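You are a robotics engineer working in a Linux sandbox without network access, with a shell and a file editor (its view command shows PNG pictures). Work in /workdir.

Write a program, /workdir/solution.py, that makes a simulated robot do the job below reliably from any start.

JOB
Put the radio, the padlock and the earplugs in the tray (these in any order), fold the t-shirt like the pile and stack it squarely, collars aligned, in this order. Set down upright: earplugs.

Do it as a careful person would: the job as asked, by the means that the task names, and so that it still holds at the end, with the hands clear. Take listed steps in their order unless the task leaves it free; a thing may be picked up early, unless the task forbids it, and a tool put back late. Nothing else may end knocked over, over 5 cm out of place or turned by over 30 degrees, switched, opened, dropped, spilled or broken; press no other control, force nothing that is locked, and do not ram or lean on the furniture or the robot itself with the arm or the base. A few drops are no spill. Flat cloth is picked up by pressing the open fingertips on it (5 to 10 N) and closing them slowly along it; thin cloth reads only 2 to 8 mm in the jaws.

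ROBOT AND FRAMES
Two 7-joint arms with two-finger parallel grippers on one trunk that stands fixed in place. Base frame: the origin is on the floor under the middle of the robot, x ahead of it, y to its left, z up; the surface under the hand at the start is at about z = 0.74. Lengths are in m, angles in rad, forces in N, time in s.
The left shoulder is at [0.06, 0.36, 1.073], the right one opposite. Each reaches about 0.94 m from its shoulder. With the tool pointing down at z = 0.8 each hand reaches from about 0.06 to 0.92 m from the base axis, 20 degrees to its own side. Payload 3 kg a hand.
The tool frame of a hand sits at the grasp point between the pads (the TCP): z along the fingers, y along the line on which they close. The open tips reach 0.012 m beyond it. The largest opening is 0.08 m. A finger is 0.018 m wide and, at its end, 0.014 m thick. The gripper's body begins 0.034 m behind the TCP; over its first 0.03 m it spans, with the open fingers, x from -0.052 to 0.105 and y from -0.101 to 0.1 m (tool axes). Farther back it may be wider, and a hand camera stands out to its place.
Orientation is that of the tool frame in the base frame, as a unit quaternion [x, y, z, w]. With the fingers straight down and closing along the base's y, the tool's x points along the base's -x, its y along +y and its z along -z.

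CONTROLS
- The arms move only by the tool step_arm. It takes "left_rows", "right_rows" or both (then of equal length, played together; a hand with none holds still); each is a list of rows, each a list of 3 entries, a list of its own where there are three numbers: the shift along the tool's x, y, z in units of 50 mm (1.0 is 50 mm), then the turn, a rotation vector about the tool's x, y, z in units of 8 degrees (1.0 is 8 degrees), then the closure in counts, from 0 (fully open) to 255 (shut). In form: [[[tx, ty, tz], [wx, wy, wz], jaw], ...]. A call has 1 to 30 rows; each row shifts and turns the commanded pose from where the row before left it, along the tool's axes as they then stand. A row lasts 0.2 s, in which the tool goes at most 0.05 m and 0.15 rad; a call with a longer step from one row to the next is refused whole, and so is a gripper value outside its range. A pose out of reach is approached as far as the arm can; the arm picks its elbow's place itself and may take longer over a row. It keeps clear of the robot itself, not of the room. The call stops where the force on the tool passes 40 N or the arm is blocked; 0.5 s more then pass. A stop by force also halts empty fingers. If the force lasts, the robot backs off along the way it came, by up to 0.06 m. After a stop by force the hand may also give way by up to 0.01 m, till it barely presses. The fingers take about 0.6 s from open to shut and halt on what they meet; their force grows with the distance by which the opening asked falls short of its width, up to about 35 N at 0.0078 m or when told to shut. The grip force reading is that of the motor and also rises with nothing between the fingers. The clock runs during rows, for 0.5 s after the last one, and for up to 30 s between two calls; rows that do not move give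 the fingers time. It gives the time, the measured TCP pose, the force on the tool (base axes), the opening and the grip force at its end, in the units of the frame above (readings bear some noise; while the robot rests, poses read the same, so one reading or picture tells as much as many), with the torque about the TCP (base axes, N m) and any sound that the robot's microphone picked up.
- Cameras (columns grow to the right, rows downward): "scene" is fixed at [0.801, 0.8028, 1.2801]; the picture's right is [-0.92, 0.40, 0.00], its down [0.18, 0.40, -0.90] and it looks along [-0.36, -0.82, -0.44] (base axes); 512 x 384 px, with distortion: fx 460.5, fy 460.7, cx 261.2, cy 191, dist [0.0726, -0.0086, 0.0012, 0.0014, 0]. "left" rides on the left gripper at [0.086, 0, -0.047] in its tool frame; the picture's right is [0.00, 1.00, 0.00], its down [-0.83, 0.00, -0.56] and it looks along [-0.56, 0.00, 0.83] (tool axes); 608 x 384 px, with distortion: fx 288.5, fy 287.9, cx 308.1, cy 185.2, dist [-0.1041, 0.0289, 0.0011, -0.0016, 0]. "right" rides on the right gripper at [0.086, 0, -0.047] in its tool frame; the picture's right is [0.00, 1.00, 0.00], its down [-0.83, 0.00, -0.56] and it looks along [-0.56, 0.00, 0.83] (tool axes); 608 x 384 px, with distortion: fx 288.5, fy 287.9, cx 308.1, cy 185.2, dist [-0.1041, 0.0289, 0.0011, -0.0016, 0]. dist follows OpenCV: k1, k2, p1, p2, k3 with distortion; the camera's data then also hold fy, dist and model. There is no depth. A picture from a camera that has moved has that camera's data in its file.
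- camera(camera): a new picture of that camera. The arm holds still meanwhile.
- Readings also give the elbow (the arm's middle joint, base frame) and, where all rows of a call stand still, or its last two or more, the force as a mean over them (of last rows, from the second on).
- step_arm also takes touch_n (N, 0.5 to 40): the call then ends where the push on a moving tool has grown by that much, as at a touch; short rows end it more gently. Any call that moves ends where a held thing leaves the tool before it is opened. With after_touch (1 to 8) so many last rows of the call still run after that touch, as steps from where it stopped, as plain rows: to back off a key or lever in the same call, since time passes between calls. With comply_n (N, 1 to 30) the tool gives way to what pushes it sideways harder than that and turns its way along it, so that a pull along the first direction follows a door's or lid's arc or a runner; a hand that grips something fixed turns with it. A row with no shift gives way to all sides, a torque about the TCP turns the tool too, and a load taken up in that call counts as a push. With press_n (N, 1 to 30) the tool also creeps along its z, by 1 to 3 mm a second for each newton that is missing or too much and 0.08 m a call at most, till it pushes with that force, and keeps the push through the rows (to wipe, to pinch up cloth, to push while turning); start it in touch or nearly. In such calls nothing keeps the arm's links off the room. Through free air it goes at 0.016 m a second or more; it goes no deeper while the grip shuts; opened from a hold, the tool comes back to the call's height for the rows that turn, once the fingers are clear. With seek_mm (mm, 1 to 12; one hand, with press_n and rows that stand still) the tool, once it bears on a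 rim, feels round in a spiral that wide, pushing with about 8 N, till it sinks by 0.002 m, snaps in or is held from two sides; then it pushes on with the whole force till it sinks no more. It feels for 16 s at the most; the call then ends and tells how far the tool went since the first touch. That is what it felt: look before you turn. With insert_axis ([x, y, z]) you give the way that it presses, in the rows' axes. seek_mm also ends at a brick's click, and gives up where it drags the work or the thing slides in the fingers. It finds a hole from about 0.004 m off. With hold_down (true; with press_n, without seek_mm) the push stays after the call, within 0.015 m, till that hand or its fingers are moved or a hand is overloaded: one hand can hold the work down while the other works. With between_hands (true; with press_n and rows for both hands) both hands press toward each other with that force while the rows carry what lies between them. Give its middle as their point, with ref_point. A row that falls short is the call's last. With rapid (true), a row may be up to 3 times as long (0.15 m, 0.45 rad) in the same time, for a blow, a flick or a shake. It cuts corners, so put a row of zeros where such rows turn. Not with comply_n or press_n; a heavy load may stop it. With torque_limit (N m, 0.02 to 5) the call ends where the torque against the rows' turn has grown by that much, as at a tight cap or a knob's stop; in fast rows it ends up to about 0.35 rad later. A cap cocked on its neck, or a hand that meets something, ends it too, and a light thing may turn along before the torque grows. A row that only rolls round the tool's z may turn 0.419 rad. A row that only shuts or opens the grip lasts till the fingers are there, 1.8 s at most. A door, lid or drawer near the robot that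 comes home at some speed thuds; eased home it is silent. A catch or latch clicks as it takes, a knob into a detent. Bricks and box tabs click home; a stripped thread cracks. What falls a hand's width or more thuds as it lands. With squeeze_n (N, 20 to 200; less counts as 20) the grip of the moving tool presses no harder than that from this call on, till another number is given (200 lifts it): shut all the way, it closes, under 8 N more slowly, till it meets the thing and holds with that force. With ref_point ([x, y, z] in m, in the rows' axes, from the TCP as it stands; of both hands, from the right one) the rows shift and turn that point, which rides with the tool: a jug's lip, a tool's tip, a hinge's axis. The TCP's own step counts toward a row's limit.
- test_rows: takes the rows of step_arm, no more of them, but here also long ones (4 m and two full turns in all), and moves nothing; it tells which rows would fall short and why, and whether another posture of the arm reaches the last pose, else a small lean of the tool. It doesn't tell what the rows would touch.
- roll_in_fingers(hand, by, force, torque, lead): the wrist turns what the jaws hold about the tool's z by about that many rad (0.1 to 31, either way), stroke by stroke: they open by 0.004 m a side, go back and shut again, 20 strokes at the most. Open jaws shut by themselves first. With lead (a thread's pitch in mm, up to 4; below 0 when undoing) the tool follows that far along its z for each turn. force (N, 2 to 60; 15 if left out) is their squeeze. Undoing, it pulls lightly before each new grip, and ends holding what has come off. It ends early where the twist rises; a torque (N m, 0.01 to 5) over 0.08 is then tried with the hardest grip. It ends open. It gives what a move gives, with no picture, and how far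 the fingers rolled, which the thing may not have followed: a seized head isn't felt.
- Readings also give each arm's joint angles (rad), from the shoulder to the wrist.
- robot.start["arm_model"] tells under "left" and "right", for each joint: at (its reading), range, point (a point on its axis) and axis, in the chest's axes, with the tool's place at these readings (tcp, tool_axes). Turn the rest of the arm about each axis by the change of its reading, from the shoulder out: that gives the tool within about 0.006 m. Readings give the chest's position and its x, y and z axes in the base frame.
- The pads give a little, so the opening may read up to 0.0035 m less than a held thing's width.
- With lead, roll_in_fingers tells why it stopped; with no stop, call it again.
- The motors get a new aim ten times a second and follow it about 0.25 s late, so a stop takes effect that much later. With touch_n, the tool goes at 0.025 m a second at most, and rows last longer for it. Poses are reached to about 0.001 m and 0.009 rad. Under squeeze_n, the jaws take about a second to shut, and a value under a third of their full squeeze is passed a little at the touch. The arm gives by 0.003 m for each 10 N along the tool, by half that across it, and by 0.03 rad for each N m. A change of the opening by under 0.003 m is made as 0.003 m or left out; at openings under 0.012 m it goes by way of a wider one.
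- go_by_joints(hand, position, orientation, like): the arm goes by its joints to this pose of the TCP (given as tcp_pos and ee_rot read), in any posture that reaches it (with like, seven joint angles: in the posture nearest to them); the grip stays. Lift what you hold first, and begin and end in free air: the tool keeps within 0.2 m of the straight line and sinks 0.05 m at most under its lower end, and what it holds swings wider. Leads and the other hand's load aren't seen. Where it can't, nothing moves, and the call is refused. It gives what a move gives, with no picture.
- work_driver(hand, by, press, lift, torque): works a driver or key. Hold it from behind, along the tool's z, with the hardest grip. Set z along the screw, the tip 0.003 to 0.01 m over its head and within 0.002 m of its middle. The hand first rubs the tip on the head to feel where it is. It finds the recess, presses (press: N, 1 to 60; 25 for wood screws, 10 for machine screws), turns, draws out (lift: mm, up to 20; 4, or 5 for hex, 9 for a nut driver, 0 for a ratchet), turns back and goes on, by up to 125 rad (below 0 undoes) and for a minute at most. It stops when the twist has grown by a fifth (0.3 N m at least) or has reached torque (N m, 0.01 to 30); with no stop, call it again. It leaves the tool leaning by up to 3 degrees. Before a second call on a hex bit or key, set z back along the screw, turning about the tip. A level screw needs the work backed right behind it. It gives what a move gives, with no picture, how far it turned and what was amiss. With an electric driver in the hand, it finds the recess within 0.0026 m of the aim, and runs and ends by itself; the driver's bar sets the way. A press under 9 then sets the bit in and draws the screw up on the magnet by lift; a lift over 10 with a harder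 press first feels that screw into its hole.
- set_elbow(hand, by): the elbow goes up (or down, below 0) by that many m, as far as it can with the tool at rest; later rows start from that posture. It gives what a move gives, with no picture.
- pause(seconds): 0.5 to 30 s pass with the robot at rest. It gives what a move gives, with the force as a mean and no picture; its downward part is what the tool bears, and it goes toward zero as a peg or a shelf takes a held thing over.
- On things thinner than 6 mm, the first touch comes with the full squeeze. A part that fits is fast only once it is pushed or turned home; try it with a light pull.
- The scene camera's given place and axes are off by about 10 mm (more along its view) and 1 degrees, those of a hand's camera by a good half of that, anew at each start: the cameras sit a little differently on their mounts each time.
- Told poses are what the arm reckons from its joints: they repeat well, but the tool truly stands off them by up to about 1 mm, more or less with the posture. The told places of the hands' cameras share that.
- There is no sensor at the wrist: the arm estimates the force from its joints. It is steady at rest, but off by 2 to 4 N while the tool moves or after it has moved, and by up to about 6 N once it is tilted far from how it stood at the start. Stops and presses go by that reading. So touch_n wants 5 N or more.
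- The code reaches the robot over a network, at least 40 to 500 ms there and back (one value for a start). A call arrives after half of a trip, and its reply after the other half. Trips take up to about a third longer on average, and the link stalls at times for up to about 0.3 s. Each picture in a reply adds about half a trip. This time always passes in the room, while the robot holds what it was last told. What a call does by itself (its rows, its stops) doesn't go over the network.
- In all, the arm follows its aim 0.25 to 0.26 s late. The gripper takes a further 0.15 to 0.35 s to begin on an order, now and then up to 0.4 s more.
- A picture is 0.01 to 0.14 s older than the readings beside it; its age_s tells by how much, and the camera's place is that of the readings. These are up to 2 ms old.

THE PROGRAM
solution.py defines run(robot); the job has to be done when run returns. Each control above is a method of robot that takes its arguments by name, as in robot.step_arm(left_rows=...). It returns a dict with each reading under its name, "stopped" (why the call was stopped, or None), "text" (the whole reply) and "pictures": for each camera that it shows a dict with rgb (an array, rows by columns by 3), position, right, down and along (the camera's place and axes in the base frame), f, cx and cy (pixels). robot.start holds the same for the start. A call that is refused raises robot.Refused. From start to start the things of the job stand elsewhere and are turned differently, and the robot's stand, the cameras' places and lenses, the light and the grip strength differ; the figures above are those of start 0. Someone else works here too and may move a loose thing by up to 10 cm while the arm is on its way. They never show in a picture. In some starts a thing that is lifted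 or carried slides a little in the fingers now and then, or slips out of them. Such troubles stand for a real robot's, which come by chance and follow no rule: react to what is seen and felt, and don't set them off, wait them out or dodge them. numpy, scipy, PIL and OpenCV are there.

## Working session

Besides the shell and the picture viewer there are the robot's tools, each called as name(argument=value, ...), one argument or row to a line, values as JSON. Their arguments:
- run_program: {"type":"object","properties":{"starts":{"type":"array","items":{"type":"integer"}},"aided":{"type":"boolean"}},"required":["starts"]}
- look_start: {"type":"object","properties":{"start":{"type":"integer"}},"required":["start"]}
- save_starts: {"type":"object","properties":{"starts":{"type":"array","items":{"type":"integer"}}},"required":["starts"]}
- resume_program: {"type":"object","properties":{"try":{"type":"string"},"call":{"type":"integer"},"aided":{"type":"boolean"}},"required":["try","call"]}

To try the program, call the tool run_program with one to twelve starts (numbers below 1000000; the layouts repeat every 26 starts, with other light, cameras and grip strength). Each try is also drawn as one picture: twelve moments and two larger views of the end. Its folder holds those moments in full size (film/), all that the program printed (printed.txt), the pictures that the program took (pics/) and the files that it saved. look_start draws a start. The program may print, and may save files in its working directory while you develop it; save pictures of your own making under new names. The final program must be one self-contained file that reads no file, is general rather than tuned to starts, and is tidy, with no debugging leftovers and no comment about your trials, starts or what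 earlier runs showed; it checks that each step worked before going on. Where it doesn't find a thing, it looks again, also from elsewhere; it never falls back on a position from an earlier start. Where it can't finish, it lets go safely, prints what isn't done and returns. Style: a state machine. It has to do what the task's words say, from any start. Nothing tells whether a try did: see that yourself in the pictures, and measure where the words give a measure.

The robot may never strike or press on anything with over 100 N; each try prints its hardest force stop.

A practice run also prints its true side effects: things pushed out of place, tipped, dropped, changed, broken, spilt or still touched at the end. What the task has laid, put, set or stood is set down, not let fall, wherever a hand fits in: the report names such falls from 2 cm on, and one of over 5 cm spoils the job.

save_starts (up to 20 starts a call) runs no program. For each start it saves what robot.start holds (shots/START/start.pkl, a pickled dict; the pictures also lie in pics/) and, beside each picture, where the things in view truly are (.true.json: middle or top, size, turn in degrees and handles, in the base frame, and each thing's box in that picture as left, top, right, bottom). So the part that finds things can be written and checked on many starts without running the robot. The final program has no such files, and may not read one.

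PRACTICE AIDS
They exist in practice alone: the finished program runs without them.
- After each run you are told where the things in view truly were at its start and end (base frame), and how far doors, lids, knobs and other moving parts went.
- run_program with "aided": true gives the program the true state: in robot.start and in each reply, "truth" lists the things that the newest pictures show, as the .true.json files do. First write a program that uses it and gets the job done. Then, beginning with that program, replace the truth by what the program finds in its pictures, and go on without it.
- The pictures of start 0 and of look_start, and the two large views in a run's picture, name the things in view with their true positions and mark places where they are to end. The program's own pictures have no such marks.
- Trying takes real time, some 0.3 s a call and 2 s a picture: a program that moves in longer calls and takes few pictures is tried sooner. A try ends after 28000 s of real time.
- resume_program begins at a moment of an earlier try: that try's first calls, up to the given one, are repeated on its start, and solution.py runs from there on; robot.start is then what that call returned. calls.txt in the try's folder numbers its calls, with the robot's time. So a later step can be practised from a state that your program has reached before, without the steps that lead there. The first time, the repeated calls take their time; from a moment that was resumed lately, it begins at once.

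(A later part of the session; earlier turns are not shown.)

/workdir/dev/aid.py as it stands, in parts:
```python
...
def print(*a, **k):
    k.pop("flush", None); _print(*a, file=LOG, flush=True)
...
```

```bash
cd /workdir && cat src/f_shirt.py src/g_cloth.py src/z_run.py
```

```text
# ---------------------------------------------------------------- the t-shirt

OVERHANG, RUN_UP = 0.04, 0.03
LIFTING = ((0.01, 0.068), (0.035, 0.12), (0.07, 0.17), (0.1, 0.278))
LAYING = ((0.2, 0.278), (0.192, 0.25), (0.15, 0.22), (0.1, 0.19), (0.045, 0.15), (0.0, 0.1), (-0.02, 0.072))
TURNOVER = ((0.68, 0.2), (0.2, 0.215), (-0.28, 0.2), (-0.62, 0.15), (-0.83, 0.1), (-0.99, 0.055), (-1.09, 0.033))


class Shirt:
    """The t-shirt as it shows from above: its outline, its tips and its straight edges."""

    LENGTH, HALF = 0.48, 0.176

    def __init__(self, views, table, centre, solids, height=0.004):
        self.grid = grid = Grid.around(centre, 0.5, 0.002)
        for view, solid in itertools.product(views, solids):
            view.hide([at(c, h) for c in rectangle(solid.centre, solid.angle, solid.half + 0.008)
                       for h in (0.0, solid.height)])
        self.tops = [view.top(grid, height, table is None or table.covers(grid)) for view in views]
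        self.seen = np.any([top.seen for top in self.tops], 0)
        bare = np.any([top.seen & ~self.fabric(top) for top in self.tops], 0)
        parts = blobs(opened(closed(self.seen & ~bare, 1), 1), 0.008 / grid.step ** 2)
        if not parts:
            raise Trouble("the t-shirt is not in view")
        self.mask = filled(parts[0])
        self.outline = grid.outline(self.mask)
        self.centre, self.area = grid.xy[self.mask].mean(0), grid.area(self.mask)

    @staticmethod
    def fabric(top):
        blue = top.seen & (top.blueness - top.redness > 0.13) & (top.blueness > 0.19)
        emblem = top.seen & (top.redness > 0.12) & (top.blueness < 0.0) & grown(opened(blue, 2), 0.02 / top.grid.step)
        return blue | grown(opened(emblem, 1), 1)

    def tips(self, radius=0.022):
        """The corners of the outline, each with the direction from it into the cloth and how blunt it is."""
        kernel = disk(radius / self.grid.step).astype(np.float32)
        cover = cv2.filter2D((self.mask | ~self.seen).astype(np.float32), -1, kernel / kernel.sum())
        cover = self.grid.read(cover, self.outline)
        corners = (cover == ndimage.minimum_filter1d(cover, int(0.06 / self.grid.step), mode="wrap")) & (cover < 0.46)
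        inner = self.grid.xy[self.mask]
        return [(tip, unit(inner[np.linalg.norm(inner - tip, axis=1) < radius].mean(0) - tip), blunt)
                for tip, blunt in zip(self.outline[corners], cover[corners])]

    def tip(self, merit):
        """The corner of most merit, of which the sharper ones get a little more, and the way into the cloth."""
        tips = self.tips()
        if not tips:
            raise Trouble("the t-shirt shows no tip")
        return max(tips, key=lambda t: merit(t[0]) - 0.25 * t[2])[:2]

    def reach(self, origin, way, offsets):
        """How far the cloth reaches from origin along way, on parallel lines so far to the left."""
        steps = np.arange(-0.3, 0.6, 0.001)
        points = origin + np.asarray(offsets)[:, None, None] * left_of(way) + steps[:, None] * way
        return np.where(self.grid.read(self.mask, points) > 0.5, steps, -0.3).max(1)

    def edge(self, origin, way, first, last):
        """A stretch of the edge that faces way: its distance, its turn and how far it strays from straight."""
        offsets = np.linspace(first, last, 24)
        reach = self.reach(origin, way, offsets)
        slope = np.median((reach[12:] - reach[:12]) / (offsets[12:] - offsets[:12]))
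        rest = reach - slope * (offsets - offsets.mean())
        return np.median(rest), -math.atan(slope), np.percentile(np.abs(rest - np.median(rest)), 90)

    def body(self, inward, length):
        """The box from the edge nearest the robot over so much of both sides; None unless all three are straight."""
        along = inward
        for _ in range(3):
            left, right = (self.outline[np.argmax(self.outline @ (side * left_of(along) - along))] for side in (1, -1))
            along = -left_of(unit(left - right))
        origin, half = (left + right) / 2, np.linalg.norm(left - right) / 2
        for _ in range(3):
            across = left_of(along)
            near = self.edge(origin, -along, -0.8 * half, 0.8 * half)
            left, right = self.edge(origin, across, -length, -0.03), self.edge(origin, -across, 0.03, length)
            origin, half = origin - near[0] * along + (left[0] - right[0]) / 2 * across, (left[0] + right[0]) / 2
            turns = np.array([near[1], left[1], right[1]])
            along = heading(angle_of(along) + np.average(turns, weights=np.square([1.6 * half, length, length])))
        if half < 0.05 or max(near[2], left[2], right[2]) > 0.018 or np.ptp(turns) > 0.5 or along @ inward < 0.6:
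            return None
        end = self.reach(origin, along, np.linspace(-0.07, 0.07, 15)).max()
        return Solid(origin + end / 2 * along, angle_of(along), (end / 2, half), 0.0)

    def printed(self):
        """The print, from a view that shows its words if there is one; None where it does not show."""
        marks = [mark for mark in (lettering(top, self.mask) for top in self.tops) if mark]
        return min(marks, key=lambda mark: mark.angle is None, default=None)

    def neck(self, box):
        """The point midway between the collar's two tips at the far end of a box; None unless both show."""
        offsets = np.arange(-0.12, 0.1201, 0.002)
        reach = ndimage.uniform_filter1d(self.reach(box.centre, box.along, offsets), 3)
        peak = sum(np.minimum(reach - np.roll(reach, shift), 0.012) for shift in (-9, 9))
        pairs = [(min(peak[i], peak[j]) + (reach[i] + reach[j]) / 2 - np.median(reach[i + 12:j - 11]), i, j)
                 for i in range(9, 60) for j in range(i + 46, min(i + 60, len(offsets) - 9))
                 if abs(reach[i] - reach[j]) < 0.025]
        relief, i, j = max(pairs, default=(0, 0, 0))
        return box.point((reach[i] + reach[j]) / 2, (offsets[i] + offsets[j]) / 2) if relief > 0.014 else None

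    def midline(self, box):
        """The box moved and turned so that its axis runs midway between the cloth's two sides."""
        stations = np.linspace(0.03 - box.half[0], box.half[0] - 0.06, 24)
        left, right = (self.reach(box.centre, side * left_of(box.along), -side * stations) for side in (1, -1))
        shown = left + right > 0.14
        if shown.sum() < 8:
            return box
        slope, offset = np.polyfit(stations[shown], (left - right)[shown] / 2, 1)
        return Solid(box.point(0, offset), box.angle + math.atan(slope), box.half, box.height)

    def jut(self, box, side):
        """By how much the cloth sticks out beyond the run of a box's left or right side."""
        reach = self.reach(box.centre, side * left_of(box.along), np.linspace(-1.1, 1.1, 54) * box.half[0])
        return reach.max() - np.median(reach[8:-8])

    def packet(self):
        """The box of the t-shirt folded in half, pointing toward its collar; None if it is not such a packet."""
        box, mark = box_around(self.grid, self.mask, 0.03), self.printed()
        if mark is None or mark.angle is None or not 0.08 < box.half[1] < box.half[0] < 0.15 or self.area < 3 * box.half.prod():
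            return None
        box = box.fitted(self.grid, np.where(self.mask, 1, -1) * self.seen, free=True)
        quarters = round(wrap(mark.angle - box.angle) / QUARTER)
        return Solid(box.centre, wrap(box.angle + quarters * QUARTER), np.roll(box.half, quarters), box.height)


class ClothMoves:
    """The ways in which the hands take, carry and push cloth."""

    def __init__(self, body):
        self.body, self.taken = body, {}

    def yaw(self, hand, places, closing, near=None):
        """A yaw at which the fingers close along a direction and the camera stays off the table at these places."""
        arm, near = self.body.arms[hand], self.body.pose(hand)[3] if near is None else near

        def cost(yaw):
            dip = max(arm.leaned(pose(xy, 0.016, yaw))[4] for xy in places)
            return abs(yaw - near) + 100 * max(0.0, dip - 0.15)

        return min(arm.yaws(np.mean(places, 0), angle_of(closing) + QUARTER, math.pi), key=cost)

    def tip_grip(self, hand, tip, into, inset, near):
        """A grip on a tip; where the hand has to lean to get there, it closes square to its lean."""
        place, arm = tip + inset * into, self.body.arms[hand]
        closing = left_of(into if arm.lean(pose(place, 0.017)) < 0.05 else place - arm.shoulder[:2])
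        return pose(place, 0.017, self.yaw(hand, [place], closing, near)), np.zeros(2)

    def pinch(self, grips, opening, press=7, floor=0.0, least=0.0):
        """Take cloth with each of the hands; one that gets none, or less than so thick, tries again with a wider reach."""
        body = self.body
        self.taken.update({h: p for h, (p, _) in grips.items()})
        for attempt in range(3):
            self.gather({h: (p - np.r_[0.004 * attempt * out, 0, 0, 0, 0], out) for h, (p, out) in grips.items()},
                        opening + 0.009 * attempt, press + attempt, floor, 0.04 if attempt else 0.13)
            grips = {h: grip for h, grip in grips.items() if not self.holds(h) or attempt == 0 and body.gap(h) < least}
            if not grips:
                return
            body.move({h: [raised(body.pose(h), floor + 0.04)] for h in grips}, speed=0.1, opening=opening)
        raise Trouble("the fingers took no cloth")

    def gather(self, grips, opening, press, floor, approach):
        """Press the open fingers on cloth and close them.

        Each hand's grip is the pose where its fingers are to meet and the way to the finger that is to do the
        moving; where that is zero, both move alike.
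        """
        body = self.body
        starts = {h: p + np.r_[out * opening / 2, 0, 0, 0, 0] for h, (p, out) in grips.items()}
        if max(body.arms[h].lean(p) for h, p in starts.items()) > 0.5:
            raise Trouble("the cloth lies out of reach")
        body.travel({h: [raised(p, floor + approach), raised(p, floor + min(approach, 0.06))] for h, p in starts.items()},
                    speed=0.35, spin=1.6, opening=opening)
        body.move({h: [raised(p, floor + 0.022)] for h, p in starts.items()}, speed=0.15)
        rows = {}
        for hand, (_, out) in grips.items():
            shift = body.axes(hand).T @ np.r_[-out * opening / 8, 0] / 0.05 + (0.004, 0, 0)
            closing = [[shift.tolist(), [0, 0, 0], body.counts(opening * share)] for share in (0.75, 0.5, 0.25, 0.0)]
            rows[hand + "_rows"] = ([[[0, 0, 0], [0, 0, 0], body.jaws[hand]]] * 4 + closing
                                    + [[[-0.004, 0, 0], [0, 0, 0], 255]] * 3)
            body.jaws[hand] = 255
        body.reply = body.robot.step_arm(**rows, press_n=press)

    def holds(self, hand):
        return self.body.jaws[hand] == 255 and self.body.gap(hand) > 0.0012

    def carry(self, paths, **options):
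        arrived = self.body.move(paths, **options)
        if not arrived and all(self.holds(h) and np.linalg.norm(self.body.pose(h)[:3] - p[-1][:3]) < 0.05
                               for h, p in paths.items()):
            self.body.move({h: p[-1:] for h, p in paths.items()}, speed=0.1)
            arrived = all(np.linalg.norm(self.body.pose(h)[:3] - p[-1][:3]) < 0.02 for h, p in paths.items())
        if not all(map(self.holds, paths)):
            raise Trouble("the cloth left the fingers")
        if not arrived:
            raise Trouble(f"the cloth did not arrive ({self.body.reply['stopped'] or 'out of reach'})")

    def release(self, hands, opening=0.03):
        body = self.body
        body.play({h: [body.pose(h) + (0, 0, rise, 0, 0, 0) for rise in (0.001, 0.003, 0.004)] for h in hands},
                  {h: [body.counts(opening)] * 3 for h in hands})

    def put_back(self):
        """Bring what the hands still hold back to where they took it, and let go there."""
        here = {h: self.body.pose(h) for h in HANDS if self.holds(h)}
        if here:
            self.body.move({h: [raised(self.taken[h], min(0.15, p[2] - TABLE_Z)), raised(self.taken[h], 0.025)]
                            for h, p in here.items()}, speed=0.15)
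            self.release(here)

    def slide(self, hand, path, heights=(0.028, 0.022), press=5, speed=0.125):
        """Press the open fingers on cloth at the path's first pose and push it over the table along the rest.

        The fingers feel for the cloth between the two heights.
        """
        body, (high, low) = self.body, heights
        body.travel({hand: [raised(path[0], high + 0.11), raised(path[0], high + 0.04)]}, speed=0.35, spin=1.6, opening=0.08)
        body.move({hand: [raised(path[0], high)]}, speed=0.15)
        body.move({hand: [raised(path[0], low)]}, touch_n=7)
        here = body.pose(hand)
        steps = [here] * 3 + body.sample({hand: [raised(p, here[2] - TABLE_Z) for p in path[1:]]}, 0.2 * speed, 0.14)[hand]
        body.play({hand: steps}, {hand: [0] * len(steps)}, press_n=press)
        body.travel({hand: [raised(body.pose(hand), high + 0.11)]})

    @staticmethod
    def contact(pile, way):
        """Where open fingers meet the pile either side of the line through its middle, and the angle they face."""
        def entry(offset):
            line = pile.centre + offset * left_of(way) - np.arange(0, 0.25, 0.001)[:, None] * way
            return line[np.argmax(pile.distance(line) > 0)]

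        left, right = min(((entry(d), entry(-d)) for d in np.arange(0.02, 0.042, 0.002)),
                          key=lambda ends: abs(np.linalg.norm(ends[0] - ends[1]) - 0.08))
        return (left + right) / 2, angle_of(left - right) - QUARTER

    def pusher(self, pile, way, run_up=RUN_UP):
        """The left hand's pose, a little behind the pile, from which it pushes that one way."""
        (touch, facing), arm = self.contact(pile, way), self.body.arms["left"]
        place = touch - 0.01 * heading(facing) - run_up * way
        yaw = next(yaw for miss in sorted(np.arange(-0.5, 0.5, 0.05), key=abs) for yaw in arm.yaws(place, facing + miss))
        poses = [pose(place, 0.0195, yaw, pitch) for pitch in (0.0, -0.08, -0.16)]
        return next((p for p in poses if arm.lean(p) == 0), poses[-1])

    def can_shove(self, pile, way, clutter):
        """Whether the left hand reaches behind the pile, with its fingers clear of these points."""
        start = self.pusher(pile, way)
        fingers = Solid(start[:2], start[3], (0.009, 0.054), 0.0)
        return self.body.arms["left"].lean(start) < 0.03 and fingers.distance(clutter).min(initial=1.0) > 0.012

    def shove(self, pile, shift, twist=0.0, run_up=RUN_UP):
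        """Come down behind the pile, push and steer it over the table and draw back; give the pile as it should stand."""
        body, way = self.body, unit(shift)
        start, ahead = self.pusher(pile, way, run_up), np.r_[way, 0, 0, 0, 0]
        touch, goal = start + run_up * ahead, Solid(pile.centre + shift, pile.angle + twist, pile.half, pile.height)
        end = np.r_[goal.point(*pile.local(touch[:2])), touch[2], touch[3] + twist, touch[4:]]
        body.travel({"left": [raised(start, 0.17), raised(start, 0.1)]}, speed=0.35, spin=1.6, opening=0.08)
        body.move({"left": [raised(start, 0.055)]}, speed=0.12)
        if body.move({"left": [start]}, touch_n=11):
            body.move({"left": [touch, end]}, speed=0.07)
        here = body.pose("left")
        body.travel({"left": [here - 0.005 * ahead, raised(here - 0.02 * ahead, 0.06), raised(here - 0.02 * ahead, 0.17)]})
        share = max(0.0, (here - touch) @ ahead / ((end - touch) @ ahead))
        return Solid(pile.centre + share * shift, pile.angle + share * twist, pile.half, pile.height)

    def leg(self, pile, goal):
        """The next push on a flat side that brings the pile to a goal; None if it is near enough.

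        The pile goes along its length first, as far as the hand still reaches the side from which it is pushed across.
        """
        gaps = pile.local(goal)
        ahead, aside = np.where((gaps > 0.016) | (gaps < -0.035), gaps + 0.007 * np.sign(gaps), 0.0)
        across = aside * left_of(pile.along)
        if aside and ahead > 0:
            ahead = next((part for part in np.arange(ahead, 0.02, -0.01) if not any(
                self.pusher(pile.shifted(part * pile.along + done), unit(across))[4] for done in (0, across))), 0.0)
        return ahead * pile.along if ahead else across if aside else None

    @staticmethod
    def arc(start, end, yaw, pitch=0.0, land=0.024, lift=0.8, count=7):
        """The way of an edge that is turned over from start to end."""
        radius = np.linalg.norm(end - start) / 2
        return [pose(start + (end - start) * (1 - math.cos(t)) / 2,
                     0.016 + lift * radius * math.sin(t) + (land - 0.016) * t / math.pi, yaw, pitch)
                for t in np.linspace(0, math.pi, count)[1:]]


def run(robot):
    Job(robot).run()
```

```bash
cd /workdir && cat src/j_job.py
```

```text
# ---------------------------------------------------------------- the state machine

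class Job:
    """Each state does one step, checks it and returns the state that comes next."""

    LIMITS = {"survey": 3, "choose_item": 40, "pick_item": 36, "place_item": 30, "aim_item": 10, "check_item": 36,
              "read_shirt": 120, "tow_tip": 6, "take_tip": 10, "hoist": 14, "take_second": 14, "take_pair": 12, "open_out": 20,
              "shake_out": 14, "fold_side": 36, "shift_shirt": 24, "line_up": 48, "slide_packet": 18, "pull_pile": 10,
              "push_pile": 12, "fold_half": 8, "stack": 8, "check_stack": 8, "return_pile": 30}
    OPENING = ("hoist", "take_second", "take_pair", "open_out", "shake_out")

    def __init__(self, robot):
        self.body = Body(robot)
        self.shoulders = {h: arm.shoulder for h, arm in self.body.arms.items()}
        self.cloth = ClothMoves(self.body)
        self.table = self.tray = self.pile = self.heap = self.way = None
        self.shirt = self.tow = self.tail = self.sheet = self.packet = None
        self.home = self.goal = None
        self.folds, self.shakes, self.refolds, self.margin = 0, 0, 0, 0.02
        self.items, self.stowed, self.given_up, self.barred = {}, set(), set(), []
        self.visits, self.troubles, self.surprises = Counter(), Counter(), Counter()
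        self.laid_out = self.halved = self.stacked = self.ending = False

    def run(self, state="survey"):
        while state != "finish":
            state = self.step(state)
        self.finish()

    def step(self, state):
        self.visits[state] += 1
        if self.visits[state] > self.LIMITS.get(state, 4):
            return self.give_up()
        try:
            return getattr(self, state)()
        except (Trouble, self.body.robot.Refused) as trouble:
            return self.recover(state, trouble)

    def recover(self, state, trouble):
        print(f"{state}: {trouble}")
        if state in self.OPENING and any(self.cloth.holds(h) and self.body.pose(h)[2] > TABLE_Z + 0.1 for h in HANDS):
            return "hoist"
        if state in ("fold_half", "stack"):
            self.cloth.put_back()
        self.let_go()
        if state in ("survey", "check_stack", "return_pile"):
            return state
        if state == "unstack":
            self.halved, self.sheet = False, None
        if state == "read_shirt":
            self.troubles["t-shirt"] += 1
            return state if self.troubles["t-shirt"] < 5 else self.give_up()
        if state.endswith("_item") and self.way:
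            self.troubles[self.way.kind.name] += 1
            if self.troubles[self.way.kind.name] > 6:
                self.given_up.add(self.way.kind.name)
            return "choose_item" if state == "check_item" else "check_item"
        return "read_shirt"

    def give_up(self):
        """End the job, after pushing the pile back if that has been moved."""
        ended, self.ending = self.ending, True
        if self.visits["hoist"] > self.LIMITS["hoist"]:
            self.cloth.put_back()
        self.let_go()
        return "return_pile" if self.home and not ended else "finish"

    def let_go(self):
        """Set down whatever the hands hold, open them and lift them clear."""
        for hand in filter(self.cloth.holds, HANDS):
            self.body.grip({hand: 0.0}, rows=3)
        for hand in filter(self.cloth.holds, HANDS):
            self.body.move({hand: [raised(self.body.pose(hand), 0.013)]}, touch_n=6, lean=False)
            self.body.grip({hand: self.body.gap(hand) + 0.02}, rows=3)
        for hand in HANDS:
            here = self.body.pose(hand)
            if here[2] < TABLE_Z + 0.14:
                self.body.move({hand: [raised(here, 0.15)]}, speed=0.12)

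    def finish(self):
        self.let_go()
        missing = [f"the {kind.name} not in the tray" for kind in ITEMS if kind.name not in self.stowed]
        missing += [] if self.stacked else ["the t-shirt not folded and stacked"]
        if self.home and np.linalg.norm(self.home.centre - self.pile.centre) > 0.04:
            missing.append("the pile not back in its place")
        print("Not done: " + ", ".join(missing) if missing else "Done.")

    # ------------------------------------------------------------ looking

    def distance(self, hand, xy):
        return np.linalg.norm(self.shoulders[hand][:2] - xy)

    def go(self, hand, goals, twist=0.0):
        """Bring the empty hand through free air to the first of these poses it can get to; tell whether it did."""
        body, solids = self.body, [s for s in (self.tray, self.pile, self.heap) if s is not None]
        here = body.pose(hand)
        for goal in goals:
            joints = body.posture(hand, goal, twist, solids)
            if joints is None:
                continue
            if here[2] < TABLE_Z + 0.16:
                body.travel({hand: [raised(here, 0.17)]})
            if np.linalg.norm(goal - here) < 0.15 and np.abs(joints - body.joints(hand)).max() < 0.3:
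                body.travel({hand: [goal]})
                return True
            for inward in (0.0, 0.1, 0.1):
                here = body.pose(hand)
                if inward and body.walls:
                    normal = min(body.walls, key=lambda w: here[:2] @ w[0] - w[1])[0]
                    body.travel({hand: [here + np.r_[inward * normal, 0, 0, 0, 0]]})
                if body.swing_room(hand, joints, solids) > 0.008:
                    if body.swing(hand, goal, joints):
                        return True
                    break
        return False

    def park(self, hand, far=False):
        """Draw the hand back to its own side, and farther out if need be."""
        here, home = self.body.pose(hand), self.shoulders[hand][:2]
        spots = [home + (ahead, SIDE[hand] * out) for ahead, out in ((0.3, 0.27), (0.36, 0.04), (0.36, -0.04), (0.3, -0.14))]
        spots = spots if far else spots[1:]
        if np.linalg.norm(here[:2] - spots[0]) > 0.1 or here[2] < TABLE_Z + 0.19:
            self.go(hand, [pose(spot, 0.34, np.clip(here[3], -1.5, 1.5)) for spot in spots])

    def overlook(self, xy, height=0.3, hands=None, facing=None):
        """A picture from above a place, by a hand that can get there; None if neither can."""
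        for hand in hands or sorted(HANDS, key=lambda h: self.distance(h, xy)):
            bearing = angle_of(xy - self.shoulders[hand][:2])
            yaws = [self.body.pose(hand)[3] if facing is None else facing] + [bearing - SIDE[hand] * k * 0.8 for k in range(4)]
            goals = [aimed(xy, height, yaw, pitch) for pitch in (-0.35, -0.15, 0.05, 0.25) for yaw in yaws]
            goals = [g for g in goals if self.body.arms[hand].fits(g[:3], g, self.body.walls)]
            if goals:
                self.make_way(hand, xy)
                if self.go(hand, goals):
                    return self.body.look(hand)
        return None

    def make_way(self, hand, *places):
        """Park the other hand if it is near where this one is going."""
        line = np.concatenate([np.linspace(self.body.pose(hand)[:2], xy, 10) for xy in places])
        if np.linalg.norm(line - self.body.pose(OTHER[hand])[:2], axis=1).min() < 0.4:
            self.park(OTHER[hand], far=(SIDE[OTHER[hand]] * line[:, 1]).max() > 0.2)

    def survey(self):
        """Find the table and its walls, calibrate the hand cameras, and find all things of the job."""
        body, start = self.body, self.body.robot.start
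        first = self.visits["survey"] == 1
        views = [body.view(start["pictures"][h], h) for h in HANDS] if first else [body.look(h) for h in HANDS]
        ahead = 0.42 + 0.06 * (self.visits["survey"] - 1)
        vantages = (("left", (ahead, 0.16), 0.58, 0.0, -0.25), ("right", (ahead, -0.25), 0.58, 0.0, -0.25),
                    ("left", (ahead + 0.16, 0.25), 0.4, -1.3, -0.15), ("left", (ahead + 0.08, 0.3), 0.42, 1.2, -0.15),
                    ("left", (ahead, 0.44), 0.42, 0.0, -0.1), ("right", (ahead + 0.12, -0.2), 0.4, 1.3, -0.15),
                    ("right", (ahead + 0.08, -0.2), 0.42, -0.7, -0.15))
        for number, (hand, xy, height, yaw, pitch) in enumerate(vantages):
            if self.go(hand, [pose(np.add(xy, shift), height, yaw, pitch) for shift in ((0, 0), (-0.06, 0.1))]):
                views.append(body.look(hand))
            if number < 2:
                body.walls = Table(views, self.shoulders.values()).walls
        for view in views:
            view.mount(np.zeros(6))
        body.mounts = calibrate(views, Grid((0.2, -0.8), (1.2, 0.9), 0.003))
        for view in views:
            view.mount(body.mounts[view.hand])
        self.table = Table(views, self.shoulders.values())
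        body.walls = self.table.walls
        self.tray, self.pile = find_tray(views), find_pile(views)
        if self.tray is None or self.pile is None:
            views += filter(None, [self.overlook(self.table.place(0.28, across), 0.4) for across in (-0.35, 0.25, 0.45)])
            self.tray, self.pile = find_tray(views), find_pile(views)
        if self.tray is None or self.pile is None:
            raise Trouble("the tray or the pile is not in view")
        self.heap = find_heap(views, self.table, self.pile)
        self.items = {kind.name: kind.find(views, self.table) for kind in ITEMS}
        return "choose_item"

    # ------------------------------------------------------------ things into the tray

    def solids(self, but=None):
        others = [k.whole(self.items[k.name]) for k in ITEMS if k is not but and self.items[k.name] is not None]
        return [s for s in (self.tray, self.pile, self.heap) if s is not None] + others

    def contents(self, but):
        return [k.whole(self.items[k.name]) for k in ITEMS if k is not but and k.name in self.stowed]

    def search(self, kind):
        """Look for a thing from above where it was last seen, then along the whole table."""
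        last = self.items[kind.name]
        middle = self.table.across(self.tray.centre)
        places = [] if last is None else [last.centre]
        for xy in places + [self.table.place(0.22, middle + across) for across in (0.05, 0.35, 0.65)]:
            view = self.overlook(xy, 0.36)
            box = view and kind.find([view], self.table)
            if box is not None:
                return kind.find([view], self.table, box.centre) or box
        return None

    def aim(self, way, state):
        """Choose the transfer's place in the tray."""
        slots = tray_slots(self.body, way, self.tray, self.contents(way.kind), self.table)
        return workable(self.body, way, state, slots, TRAY_FLOOR, self.solids(way.kind))

    def transfers(self, kind):
        """Transfers into the tray, then those to a spot where the other hand can take over."""
        box, solids = self.items[kind.name], self.solids(kind)
        hands = sorted(HANDS, key=lambda h: self.distance(h, self.tray.centre))
        for hand in hands:
            barred = any(h == hand and box.distance(xy) < 0.02 for h, xy in self.barred)
            if self.distance(hand, self.tray.centre) < 0.9 and not barred:
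                yield from (way for way, state in grasps(self.body, hand, kind, box, solids) if self.aim(way, state))
        for way, state in grasps(self.body, hands[1], kind, box, solids):
            if workable(self.body, way, state, handover_spots(way, self.table, solids, self.body.arms[hands[0]]), 0.0, solids):
                yield way

    def plan(self, kind):
        """The handiest transfer; after repeated trouble with a thing, a different one."""
        skipped = 3 * max(0, self.troubles[kind.name] - 1)
        return next(itertools.islice(self.transfers(kind), skipped, None), None) or next(self.transfers(kind), None)

    def choose_item(self):
        todo = [kind for kind in ITEMS if kind.name not in self.stowed | self.given_up]
        for kind in todo:
            if self.items[kind.name] is None:
                self.items[kind.name] = self.search(kind)
            self.way = self.items[kind.name] and self.plan(kind)
            if self.way:
                return "pick_item"
        self.given_up.update(kind.name for kind in todo)
        if self.farthest(self.lane(0.25)[0], 0.2, 0.155, 0.05, 0.5) < 0.15:
            print("The hands cannot work together on this table.")
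            return "finish"
        return "read_shirt"

    def pick_item(self):
        body, way = self.body, self.way
        hand, kind = way.hand, way.kind
        self.make_way(hand, way.grasp[:2], way.goal.centre)
        if not self.go(hand, [way.above(way.ENTRY, body.walls)], way.twist):
            self.barred += [(hand, way.box.centre)] if self.troubles[kind.name] >= 2 else []
            raise Trouble(f"no free way to the {kind.name}")
        body.travel({hand: [way.above(way.HOVER, body.walls)]}, opening=way.opening, lean=False)
        box = self.items[kind.name] = kind.find([body.look(hand)], self.table, way.box.centre)
        if box is None:
            self.items[kind.name] = way.box
            raise Trouble(f"the {kind.name} is not where it was seen")
        shift, slack = np.linalg.norm(box.centre - way.box.centre), 1 + self.surprises[kind.name] / 2
        turned = wrap(box.angle - way.box.angle, math.pi if shift < 0.02 else 2 * math.pi) if kind.tail else 0.0
        box.angle = way.box.angle + turned
        if shift > 0.012 * slack or abs(turned) > 0.15 * slack:
            self.surprises[kind.name] += 1
            return "choose_item"
        way.grasp[:4], way.box = way.holding(box)[:4], box
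        body.travel({hand: way.descent()}, speed=0.15, lean=False)
        body.move({hand: [way.grasp]}, speed=0.05, touch_n=8, lean=False)
        if body.pose(hand)[2] > way.grasp[2] + 0.006:
            raise Trouble(f"the fingers met something beside the {kind.name}")
        body.grip({hand: 0.0})
        if not self.holds(way):
            raise Trouble(f"the {kind.name} is not in the grip")
        return "place_item"

    def holds(self, way):
        return abs(self.body.gap(way.hand) - 2 * way.kind.half[1]) < 0.008

    def look_past(self, way):
        """A picture by the hand that holds the thing, with the thing itself left out."""
        view, here = self.body.look(way.hand), self.body.pose(way.hand)
        corners = rectangle(way.goal.centre, way.goal.angle, way.kind.half + 0.006)
        view.hide([at(c, here[2] - way.grasp[2] + h) for c in corners for h in (-0.004, way.kind.height + 0.004)])
        return view

    def place_item(self):
        body, way = self.body, self.way
        hand, kind = way.hand, way.kind
        for goal in way.carry(self.solids(kind)):
            if not (body.move({hand: [goal]}, speed=0.17, lean=False) and self.holds(way)):
                raise Trouble(f"the {kind.name} did not arrive")
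        way.grasp, way.box = way.holding(way.goal), way.goal
        if way.floor and not tray_stands(self.look_past(way), self.tray):
            return "aim_item"
        landing = way.landing()
        body.move({hand: [landing - (0, 0, 0.006, 0, 0, 0)]}, speed=0.05, touch_n=6, lean=False)
        if not self.holds(way):
            raise Trouble(f"the {kind.name} left the grip")
        if body.pose(hand)[2] > landing[2] + 0.008:
            return "aim_item"
        body.grip({hand: 2 * kind.half[1] + 0.012}, rows=3)
        self.items[kind.name] = way.goal
        body.travel({hand: [raised(landing, way.HOVER)]}, speed=0.15, lean=False)
        return "check_item"

    def aim_item(self):
        """With the thing in the hand, look at the tray from higher up and choose the place in it anew."""
        body, way = self.body, self.way
        body.move({way.hand: [raised(way.grasp, 0.22)]}, speed=0.15, lean=False)
        self.tray = find_tray([self.look_past(way)], self.tray) or self.tray
        if not self.aim(way, (body.pose(way.hand), body.joints(way.hand))):
            raise Trouble(f"no place in the tray for the {way.kind.name}")
        return "place_item"

    def check_item(self):
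        """See where the thing last handled is now."""
        kind, hand = self.way.kind, self.way.hand
        view = self.body.look(hand)
        box = kind.find([view], self.table, self.body.pose(hand)[:2], floor=TRAY_FLOOR) or self.search(kind)
        if box is None or self.items[kind.name] is not self.way.goal or self.way.goal.distance(box.centre) > -0.005:
            self.items[kind.name] = box
        if box is None:
            self.given_up.add(kind.name)
        elif self.tray.distance(self.items[kind.name].corners).max() < 0.0:
            self.stowed.add(kind.name)
        return "choose_item"
```

```bash
cd /workdir && python3 - <<'E'
import json,glob
for s in range(26):
    seen={}
    for f in glob.glob(f'shots/{s}/**/*.true.json',recursive=True):
        d=json.load(open(f))
        things=d if isinstance(d,list) else d.get('things',d.get('truth',[]))
        for t in things:
            if t['name'].startswith('folded'): seen[t['name']]=t['centre'][:2]
    print(s, list(seen.values())[:1])
E
cat src/d_scene.py src/e_items.py
```

```text
0 []
1 [[0.661, 0.295]]
2 [[0.697, 0.445]]
3 [[0.633, 0.437]]
4 [[0.76, 0.45]]
5 [[0.686, 0.529]]
6 [[0.788, 0.414]]
7 [[0.666, 0.448]]
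8 [[0.76, 0.405]]
9 [[0.694, 0.225]]
10 [[0.627, 0.469]]
11 [[0.768, 0.4]]
12 [[0.61, 0.471]]
13 [[0.585, 0.47]]
14 []
15 [[0.784, 0.476]]
16 []
17 [[0.539, 0.471]]
18 [[0.825, 0.324]]
19 []
20 [[0.646, 0.308]]
21 [[0.31, 0.825]]
22 []
23 []
24 [[0.699, 0.409]]
25 [[0.542, 0.312]]


# ---------------------------------------------------------------- the table and the solid things on it

class Table:
    """The table's near edge, its bare top and the walls that bound it."""

    def __init__(self, views, shoulders):
        self.grid = grid = Grid((-0.1, -1.1), (1.5, 1.3), 0.005)
        green, seen = np.zeros((2,) + grid.shape, bool)
        for view in views:
            top = view.top(grid)
            steep = np.linalg.norm(grid.xy - view.position[:2], axis=-1) < 2.6 * (view.position[2] - TABLE_Z)
            green |= opened(top.table, 2) & steep
            seen |= top.seen & steep
        parts = blobs(closed(green, 3), 4000)
        if not parts:
            raise Trouble("no table in view")
        outline = grid.outline(parts[0])
        border = outline[grid.read(shrunk(seen, 4), outline) > 0.5]
        angle = max(np.radians(np.arange(0, 90, 0.25)),
                    key=lambda a: sum(self.side(outline, border, a + k * QUARTER)[2] for k in range(4)))
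        sides = [self.side(outline, border, angle + k * QUARTER) for k in range(4)]
        self.inward, self.edge, _ = max(sides, key=lambda s: s[1])
        self.left = left_of(self.inward)
        self.walls = [(normal, offset) for normal, offset, length in sides
                      if length * grid.step > 0.1 and min(s[:2] @ normal for s in shoulders) > offset + 0.1]
        self.top = grid.fill(cv2.convexHull(outline.astype(np.float32))[:, 0])

    @staticmethod
    def side(outline, border, angle):
        """The inward normal of the table's side at an angle, its offset, and on how many points it rests."""
        normal = heading(angle)
        depths = border @ normal
        depths = depths[depths < (outline @ normal).min() + 0.03]
        if len(depths) == 0:
            return normal, (outline @ normal).min(), 0
        middle = np.median(depths)
        return normal, middle - 0.002, np.exp(-0.5 * ((depths - middle) / 0.004) ** 2).sum()

    @property
    def yaw(self):
        return angle_of(self.inward)

    def place(self, deep, across):
        """The point so deep in from the near edge and so far to the left."""
        return (self.edge + deep) * self.inward + across * self.left

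    def deep(self, xy):
        return np.asarray(xy)[..., :2] @ self.inward - self.edge

    def across(self, xy):
        return np.asarray(xy)[..., :2] @ self.left

    def covers(self, grid):
        return self.grid.read(shrunk(self.top, 1), grid.xy) > 0.5


class Solid:
    """A box on the table: its middle, the angle of its long axis, its half sizes and its height."""

    def __init__(self, centre, angle, half, height):
        self.centre, self.angle, self.half, self.height = np.array(centre, float), angle, np.array(half), height

    @property
    def along(self):
        return heading(self.angle)

    @property
    def corners(self):
        return rectangle(self.centre, self.angle, self.half)

    def local(self, xy):
        return (np.asarray(xy) - self.centre) @ np.array([self.along, left_of(self.along)]).T

    def point(self, ahead, left):
        return self.centre + ahead * self.along + left * left_of(self.along)

    def shifted(self, shift):
        return Solid(self.centre + shift, self.angle, self.half, self.height)

    def distance(self, xy):
        """Signed distance from the outline, positive outside."""
        beyond = np.abs(self.local(xy)) - self.half
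        return np.linalg.norm(np.maximum(beyond, 0), axis=-1) + np.minimum(beyond.max(-1), 0)

    def fitted(self, grid, evidence, free=False):
        """This box shifted and turned, and resized if free, to cover the most positive evidence."""
        near = (np.abs(self.distance(grid.xy)) < 0.025) & (evidence != 0)
        points, weights = grid.xy[near], evidence[near]

        def box(x):
            grow = 0.01 * x[3:] if free else 0
            return Solid(self.centre + 0.01 * x[:2], self.angle + 0.01 * x[2] / self.half.max(),
                         self.half + grow, self.height)

        def loss(x):
            trial = box(x)
            return -weights @ np.prod(1 + np.tanh((trial.half - np.abs(trial.local(points))) / 0.003), -1)

        size = 5 if free else 3
        simplex = np.r_[np.zeros((1, size)), 0.4 * np.eye(size)]
        return box(minimize(loss, simplex[0], method="Nelder-Mead",
                            options={"initial_simplex": simplex, "xatol": 0.02, "fatol": 1e9}).x)


def footprint(views, grid, heights, colour, background=None, within=True):
    """Evidence for where a thing of one colour stands: 1 inside, -1 outside, 0 where nothing shows."""
    inside, outside = np.zeros((2,) + grid.shape)
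    for view in views:
        tops = [view.top(grid, h, within) for h in heights]
        masks = [colour(t) for t in tops]
        inside += np.all(masks, 0)
        outside += np.any([(t.seen if background is None else background(t)) & ~m for t, m in zip(tops, masks)], 0)
    return np.sign(inside - 1.5 * outside)


def box_around(grid, mask, height):
    centre, sides, degrees = cv2.minAreaRect(grid.xy[mask].astype(np.float32))
    angle = math.radians(degrees) + (QUARTER if sides[1] > sides[0] else 0)
    return Solid(centre, angle, np.sort(sides)[::-1] / 2, height)


class Kind:
    """What is known of a thing beforehand: its body's half sizes, its height, its colour and what juts from it."""

    def __init__(self, name, half, height, colour, tail=0.0, grasp=0.016):
        self.name, self.half, self.height, self.colour = name, np.array(half), height, colour
        self.tail, self.grasp = tail, grasp

    def find(self, views, table, near=None, radius=0.16, floor=0.0):
        """The thing's body as a box that points toward its tail, or None."""
        grid = (Grid((0.1, -1.0), (1.25, 1.1), 0.003) if near is None else Grid.around(near, radius, 0.0015))
        heights = (floor + 0.2 * self.height, floor + 0.85 * self.height)
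        evidence = footprint(views, grid, heights, self.colour, within=table.covers(grid))
        area = 4 * self.half.prod()
        boxes = []
        for part in blobs(opened(evidence > 0, 0.008 / grid.step), 0.4 * area / grid.step ** 2):
            box = box_around(grid, part, self.height)
            boxes.append((np.abs(np.log(box.half / self.half)).sum() + 1 - grid.area(part) / (4 * box.half.prod()), box))
        if not boxes or min(b[0] for b in boxes) > 0.8:
            return None
        box = min(boxes, key=lambda b: b[0])[1]
        if not self.tail:
            return Solid(box.centre, 0.0, self.half, self.height)
        tops = [v.top(grid, floor + 0.5 * self.height, table.covers(grid)) for v in views]
        metal = sum((t.grey & ~grown(self.colour(t), 0.004 / grid.step) & ~(tray_mask(t) & (floor == 0))) + 0.06 * ~t.seen
                    for t in tops)
        options = []
        for quarter in range(0, 4, 1 if self.half[0] < 1.5 * self.half[1] else 2):
            body = Solid(box.centre, box.angle + quarter * QUARTER, self.half, self.height)
            zone = Solid(body.point(self.half[0] + 0.021, 0), body.angle, (0.013, self.half[1]), 0)
            options.append((metal[grid.fill(zone.corners)].sum(), body))
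        return max(options, key=lambda o: o[0])[1].fitted(grid, evidence)

    def whole(self, body):
        """The box round the body and its tail."""
        return Solid(body.point(self.tail / 2, 0), body.angle, self.half + (self.tail / 2, 0), self.height)


ITEMS = (Kind("radio", (0.049, 0.025), 0.03, radio_mask, tail=0.04),
         Kind("padlock", (0.024, 0.019), 0.02, padlock_mask, tail=0.033),
         Kind("earplugs", (0.022, 0.022), 0.045, earplugs_mask, grasp=0.028))
TRAY_HEIGHT, TRAY_FLOOR, TRAY_WALL = 0.04, 0.004, 0.004


def tray_footprint(views, grid):
    return footprint(views, grid, (0.01, TRAY_HEIGHT - 0.002), tray_mask,
                     lambda t: opened(closed(t.table, 1), 0.02 / grid.step))


def tray_stands(view, tray):
    """Whether a picture agrees with where the tray is thought to be."""
    grid = Grid.around(tray.centre, 0.26, 0.002)
    evidence, distance = tray_footprint([view], grid), tray.distance(grid.xy)
    return grid.area(opened((evidence * np.sign(distance) > 0) & (np.abs(distance) > 0.008), 1)) < 2e-4


def find_tray(views, known=None):
    """The tray's outer box; where it is known already, its size is kept."""
    grid = Grid((0.1, -1.0), (1.25, 1.1), 0.003) if known is None else Grid.around(known.centre, 0.26, 0.002)
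    evidence = tray_footprint(views, grid)
    parts = blobs(opened(evidence > 0, 0.004 / grid.step), 0.008 / grid.step ** 2)
    if not parts:
        return None
    box = box_around(grid, parts[0], TRAY_HEIGHT)
    if known is None:
        return box.fitted(grid, evidence, free=True)
    turned = known.angle + wrap(box.angle - known.angle, QUARTER)
    trials = [guess.fitted(grid, evidence) for guess in (known, Solid(box.centre, turned, known.half, TRAY_HEIGHT))]
    return max(trials, key=lambda t: evidence[t.distance(grid.xy) < 0].sum())


def box_gap(first, second):
    """How far apart two boxes are; below zero where they overlap."""
    return min(a.distance(np.linspace(b.corners, np.roll(b.corners, 1, 0), 9)).min()
               for a, b in ((first, second), (second, first)))


def lettering(top, cloth):
    """The print on a piece of cloth as a point at its emblem, turned from the words toward that; None without one."""
    inner = shrunk(cloth, 0.005 / top.grid.step)
    if not (inner & top.blue).any():
        return None
    emblem = inner & top.seen & (top.blueness < -0.1) & (top.redness > 0.2)
    words = inner & top.seen & (top.light > np.median(top.light[inner & top.blue]) + 0.45) & (top.blueness > 0.12)
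    words &= ~grown(emblem, 0.008 / top.grid.step)
    if top.grid.area(emblem) < 1.5e-4:
        return None
    centre = top.grid.xy[emblem].mean(0)
    words = top.grid.xy[words & (np.linalg.norm(top.grid.xy - centre, axis=-1) < 0.095)]
    if len(words) * top.grid.step ** 2 < 1.5e-4:
        return Solid(centre, None, (0, 0), top.height)
    upward = angle_of(centre - words.mean(0))
    across_lines = angle_of(np.linalg.eigh(np.cov(words.T))[1][:, 0])
    return Solid(centre, upward + np.clip(0.7 * wrap(across_lines - upward, math.pi), -0.15, 0.15), (0, 0), top.height)


def cloth_mask(top):
    return filled(closed(top.blue, 0.003 / top.grid.step))


PILE_HEIGHT, STACK_HEIGHT = 0.042, 0.062


def find_pile(views, known=None, height=PILE_HEIGHT):
    """The pile of folded shirts as a box that points toward their collars."""
    grid = Grid((0.1, -1.0), (1.25, 1.1), 0.003) if known is None else Grid.around(known.centre, 0.28, 0.002)
    evidence = footprint(views, grid, (height - 0.013, height), cloth_mask, lambda t: t.table)
    parts = blobs(opened(evidence > 0, 0.042 / grid.step), 0.03 / grid.step ** 2)
    boxes = [box_around(grid, part, height) for part in parts]
    squareness = [grid.area(part) / (4 * box.half.prod()) for part, box in zip(parts, boxes)]
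    if not parts or max(squareness) < 0.84:
        return None
    merits = squareness if known is None else [-np.linalg.norm(box.centre - known.centre) for box in boxes]
    box = boxes[int(np.argmax(merits))].fitted(grid, evidence, free=True)
    close = Grid.around(box.centre, 0.2, 0.002)
    face = close.fill(box.corners)
    marks = [lettering(top, face) for top in (v.top(close, height) for v in views) if top.seen[face].mean() > 0.8]
    ways = [mark.along for mark in marks if mark and mark.angle is not None]
    if not ways:
        return None
    quarters = round(wrap(angle_of(np.mean(ways, 0)) - box.angle) / QUARTER)
    return Solid(box.centre, wrap(box.angle + quarters * QUARTER), np.roll(box.half, quarters), height)


def find_heap(views, table, pile):
    """A box round the crumpled shirt."""
    grid = Grid((0.1, -1.0), (1.25, 1.1), 0.004)
    evidence = footprint(views, grid, (0.015,), cloth_mask, lambda t: t.table, table.covers(grid))
    parts = blobs(opened((evidence > 0) & (pile.distance(grid.xy) > 0.02), 2), 0.012 / grid.step ** 2)
    return box_around(grid, parts[0], 0.09) if parts else None


# ---------------------------------------------------------------- planning how a thing goes into the tray

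class Transfer:
    """One thing's way from where it lies to where it is set down."""

    ENTRY, HOVER = 0.18, 0.12

    def __init__(self, kind, box, hand, grasp, play):
        self.kind, self.box, self.hand, self.grasp = kind, box, hand, grasp
        self.opening = 2 * kind.half[1] + play
        self.twist, self.goal, self.floor = 0.0, None, 0.0

    def holding(self, box):
        """The hand's pose that holds the thing level in this grasp when the thing is at that box."""
        return pose(box.point(*self.box.local(self.grasp[:2])), self.grasp[2] - TABLE_Z,
                    self.grasp[3] + box.angle - self.box.angle, self.grasp[4])

    @staticmethod
    def fingers(p, opening):
        """The room that the fingers take near their tips."""
        return Solid(p[:2], p[3], (0.011 + 0.03 * abs(p[4]), opening / 2 + 0.02), 0.0)

    def above(self, height, walls):
        """A pose above the grasp, the farther off a near wall the higher it is."""
        off = sum(normal * np.clip(0.2 + offset - self.grasp[:2] @ normal, 0, height - 0.08) for normal, offset in walls)
        return raised(np.r_[self.grasp[:2] + off, self.grasp[2:]], height)

    def descent(self):
        return [raised(self.grasp, self.kind.height + 0.04), raised(self.grasp, self.kind.height + 0.022)]

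    def carry(self, solids):
        """The lift and the way to above the goal, no higher than what is in between demands."""
        end = self.holding(self.goal)
        line = np.linspace(self.grasp[:2], end[:2], 40)
        over = [s.height for s in solids if s.distance(line).min() < 0.03 + self.kind.half[0] + self.kind.tail]
        height = self.grasp[2] - TABLE_Z + max(over + [0.01]) + 0.011
        return [raised(self.grasp, height), raised(end, height)]

    def landing(self):
        return self.holding(self.goal) + (0, 0, self.floor, 0, 0, 0)


def grasps(body, hand, kind, box, solids):
    """Ways for a hand to take a thing, most convenient first, each with the arm's state when it holds."""
    arm, options = body.arms[hand], []
    bearing = angle_of(box.centre - arm.shoulder[:2])
    long = kind.half[0] > 0.04
    for yaw in arm.yaws(box.centre, box.angle, math.pi if kind.tail else math.pi / 4):
        facing = Solid(box.centre, box.angle if kind.tail else yaw, box.half, box.height)
        for pitch, roll, shift in itertools.product((0.0, -0.2, 0.13, -0.3, -0.4), (0.0, -0.17, 0.17) if long else (0.0,),
                                                    (0.0, -0.022, 0.022, -0.032) if long else (0.0,)):
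            grasp = pose(box.point(shift, 0), kind.grasp + 0.025 * abs(roll), yaw, pitch, roll)
            if arm.fits(grasp[:3], grasp, ()) and arm.clears_trunk(box.centre):
                gap = min([box_gap(Transfer.fingers(grasp, 2 * kind.half[1]), s) for s in solids] + [0.021])
                cost = 0.15 * abs(yaw - bearing) + 4 * abs(pitch) + 12 * abs(roll) + 40 * abs(shift)
                way = Transfer(kind, facing, hand, grasp, np.clip(2 * gap - 0.004, 0.011, 0.022))
                options.append((cost - 60 * gap - 200 * min(gap, 0.005), way))
    hard = [s for s in solids if s.height < 0.06]
    away = sum(normal @ left_of(heading(bearing)) for normal, offset in body.walls
               if arm.shoulder[:2] @ normal - offset < 0.4)
    for _, way in sorted(options, key=lambda o: o[0]):
        entry, path = way.above(way.ENTRY, body.walls), [way.above(way.HOVER, body.walls), *way.descent(), way.grasp]
        for way.twist in (0.6 * np.sign(away), np.sign(away)) if abs(away) > 0.3 else (0.0,):
            joints = body.posture(hand, entry, way.twist, solids)
            room, state = (-1, None) if joints is None else body.foresee(hand, path, (entry, joints), False, hard)
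            if room > 0.008:
                yield way, state


def tray_slots(body, way, tray, contents, table):
    """Places in the tray with room for the thing and the fingers; the handiest corner is kept for last."""
    kind, arm, slots = way.kind, body.arms[way.hand], []
    inner = Solid(tray.centre, tray.angle, tray.half - TRAY_WALL - 0.003, 0)
    places = np.array([tray.point(*o) for o in itertools.product(np.arange(-0.07, 0.071, 0.005), repeat=2)])
    handiest = max(rectangle(tray.centre, tray.angle, inner.half - 0.035), key=lambda c: c @ (table.left - table.inward))
    for quarter in range(-3, 4):
        angle = way.box.angle + wrap(tray.angle - way.box.angle, QUARTER) + quarter * QUARTER
        box = Solid((0, 0), angle, kind.half, kind.height)
        hold = way.holding(box)
        if not np.isclose(arm.yaws(tray.centre, hold[3]), hold[3]).any():
            continue
        shapes = kind.whole(box), way.fingers(hold, 2 * kind.half[1] + 0.012)
        rim = np.concatenate([np.linspace(s.corners, np.roll(s.corners, 1, 0), 5).reshape(-1, 2) for s in shapes])
        points = places[:, None] + rim
        room = np.min([-inner.distance(points)] + [s.distance(points) for s in contents], (0, 2))
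        middles = places + shapes[0].centre
        packing = np.linalg.norm(middles - handiest, axis=1) + np.abs(tray.local(middles)).max(1)
        kept = np.linalg.norm(points[:, :len(rim) // 2] - handiest, axis=-1).min(1)
        packing -= 5 * np.maximum(0.04 - kept, 0) if kind.tail else 0
        score = 25 * np.minimum(room, 0.011 if kind.tail else 0.016) + packing - 0.006 * abs(quarter)
        allowed = (room > 0.003) & arm.fits(np.c_[places, np.zeros(len(places))] + hold[:3], hold, body.walls)
        for _ in range(3):
            if allowed.any():
                best = np.argmax(np.where(allowed, score, -1))
                slots.append((score[best], Solid(places[best], angle, kind.half, kind.height)))
                allowed &= (places - places[best]) @ table.left > 0.008
    return [box for _, box in sorted(slots, key=lambda s: -s[0])]


def handover_spots(way, table, solids, arm):
    """Free places on the table from which the other arm can take over, the handiest first."""
    places = np.array([table.place(deep, table.across(way.box.centre) + across)
                       for deep in np.arange(0.07, 0.3, 0.02) for across in np.arange(-0.6, 0.6, 0.02)])
    places = places[(np.min([s.distance(places) for s in solids], 0) > 0.075) & arm.clears_trunk(places - (0.02, 0))]
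    reach, now = (np.linalg.norm(xy - arm.shoulder[:2], axis=-1) for xy in (places, way.box.centre))
    cost = 3 * np.maximum(reach - min(0.68, now - 0.1), 0) + np.linalg.norm(places - way.box.centre, axis=1)
    return [Solid(places[i], way.box.angle, way.kind.half, way.kind.height) for i in np.argsort(cost)[:12] if reach[i] < 0.75]


def workable(body, way, state, goals, floor, solids):
    """Give the transfer the first of these goals that the arm can serve; tell whether there was one."""
    way.floor = floor
    for way.goal in goals[:12]:
        path = way.carry(solids) + [way.landing(), raised(way.landing(), way.HOVER)]
        if body.foresee(way.hand, path, state, False, [s for s in solids if s.height < 0.06])[0] > 0.008:
            return True
    return False
```

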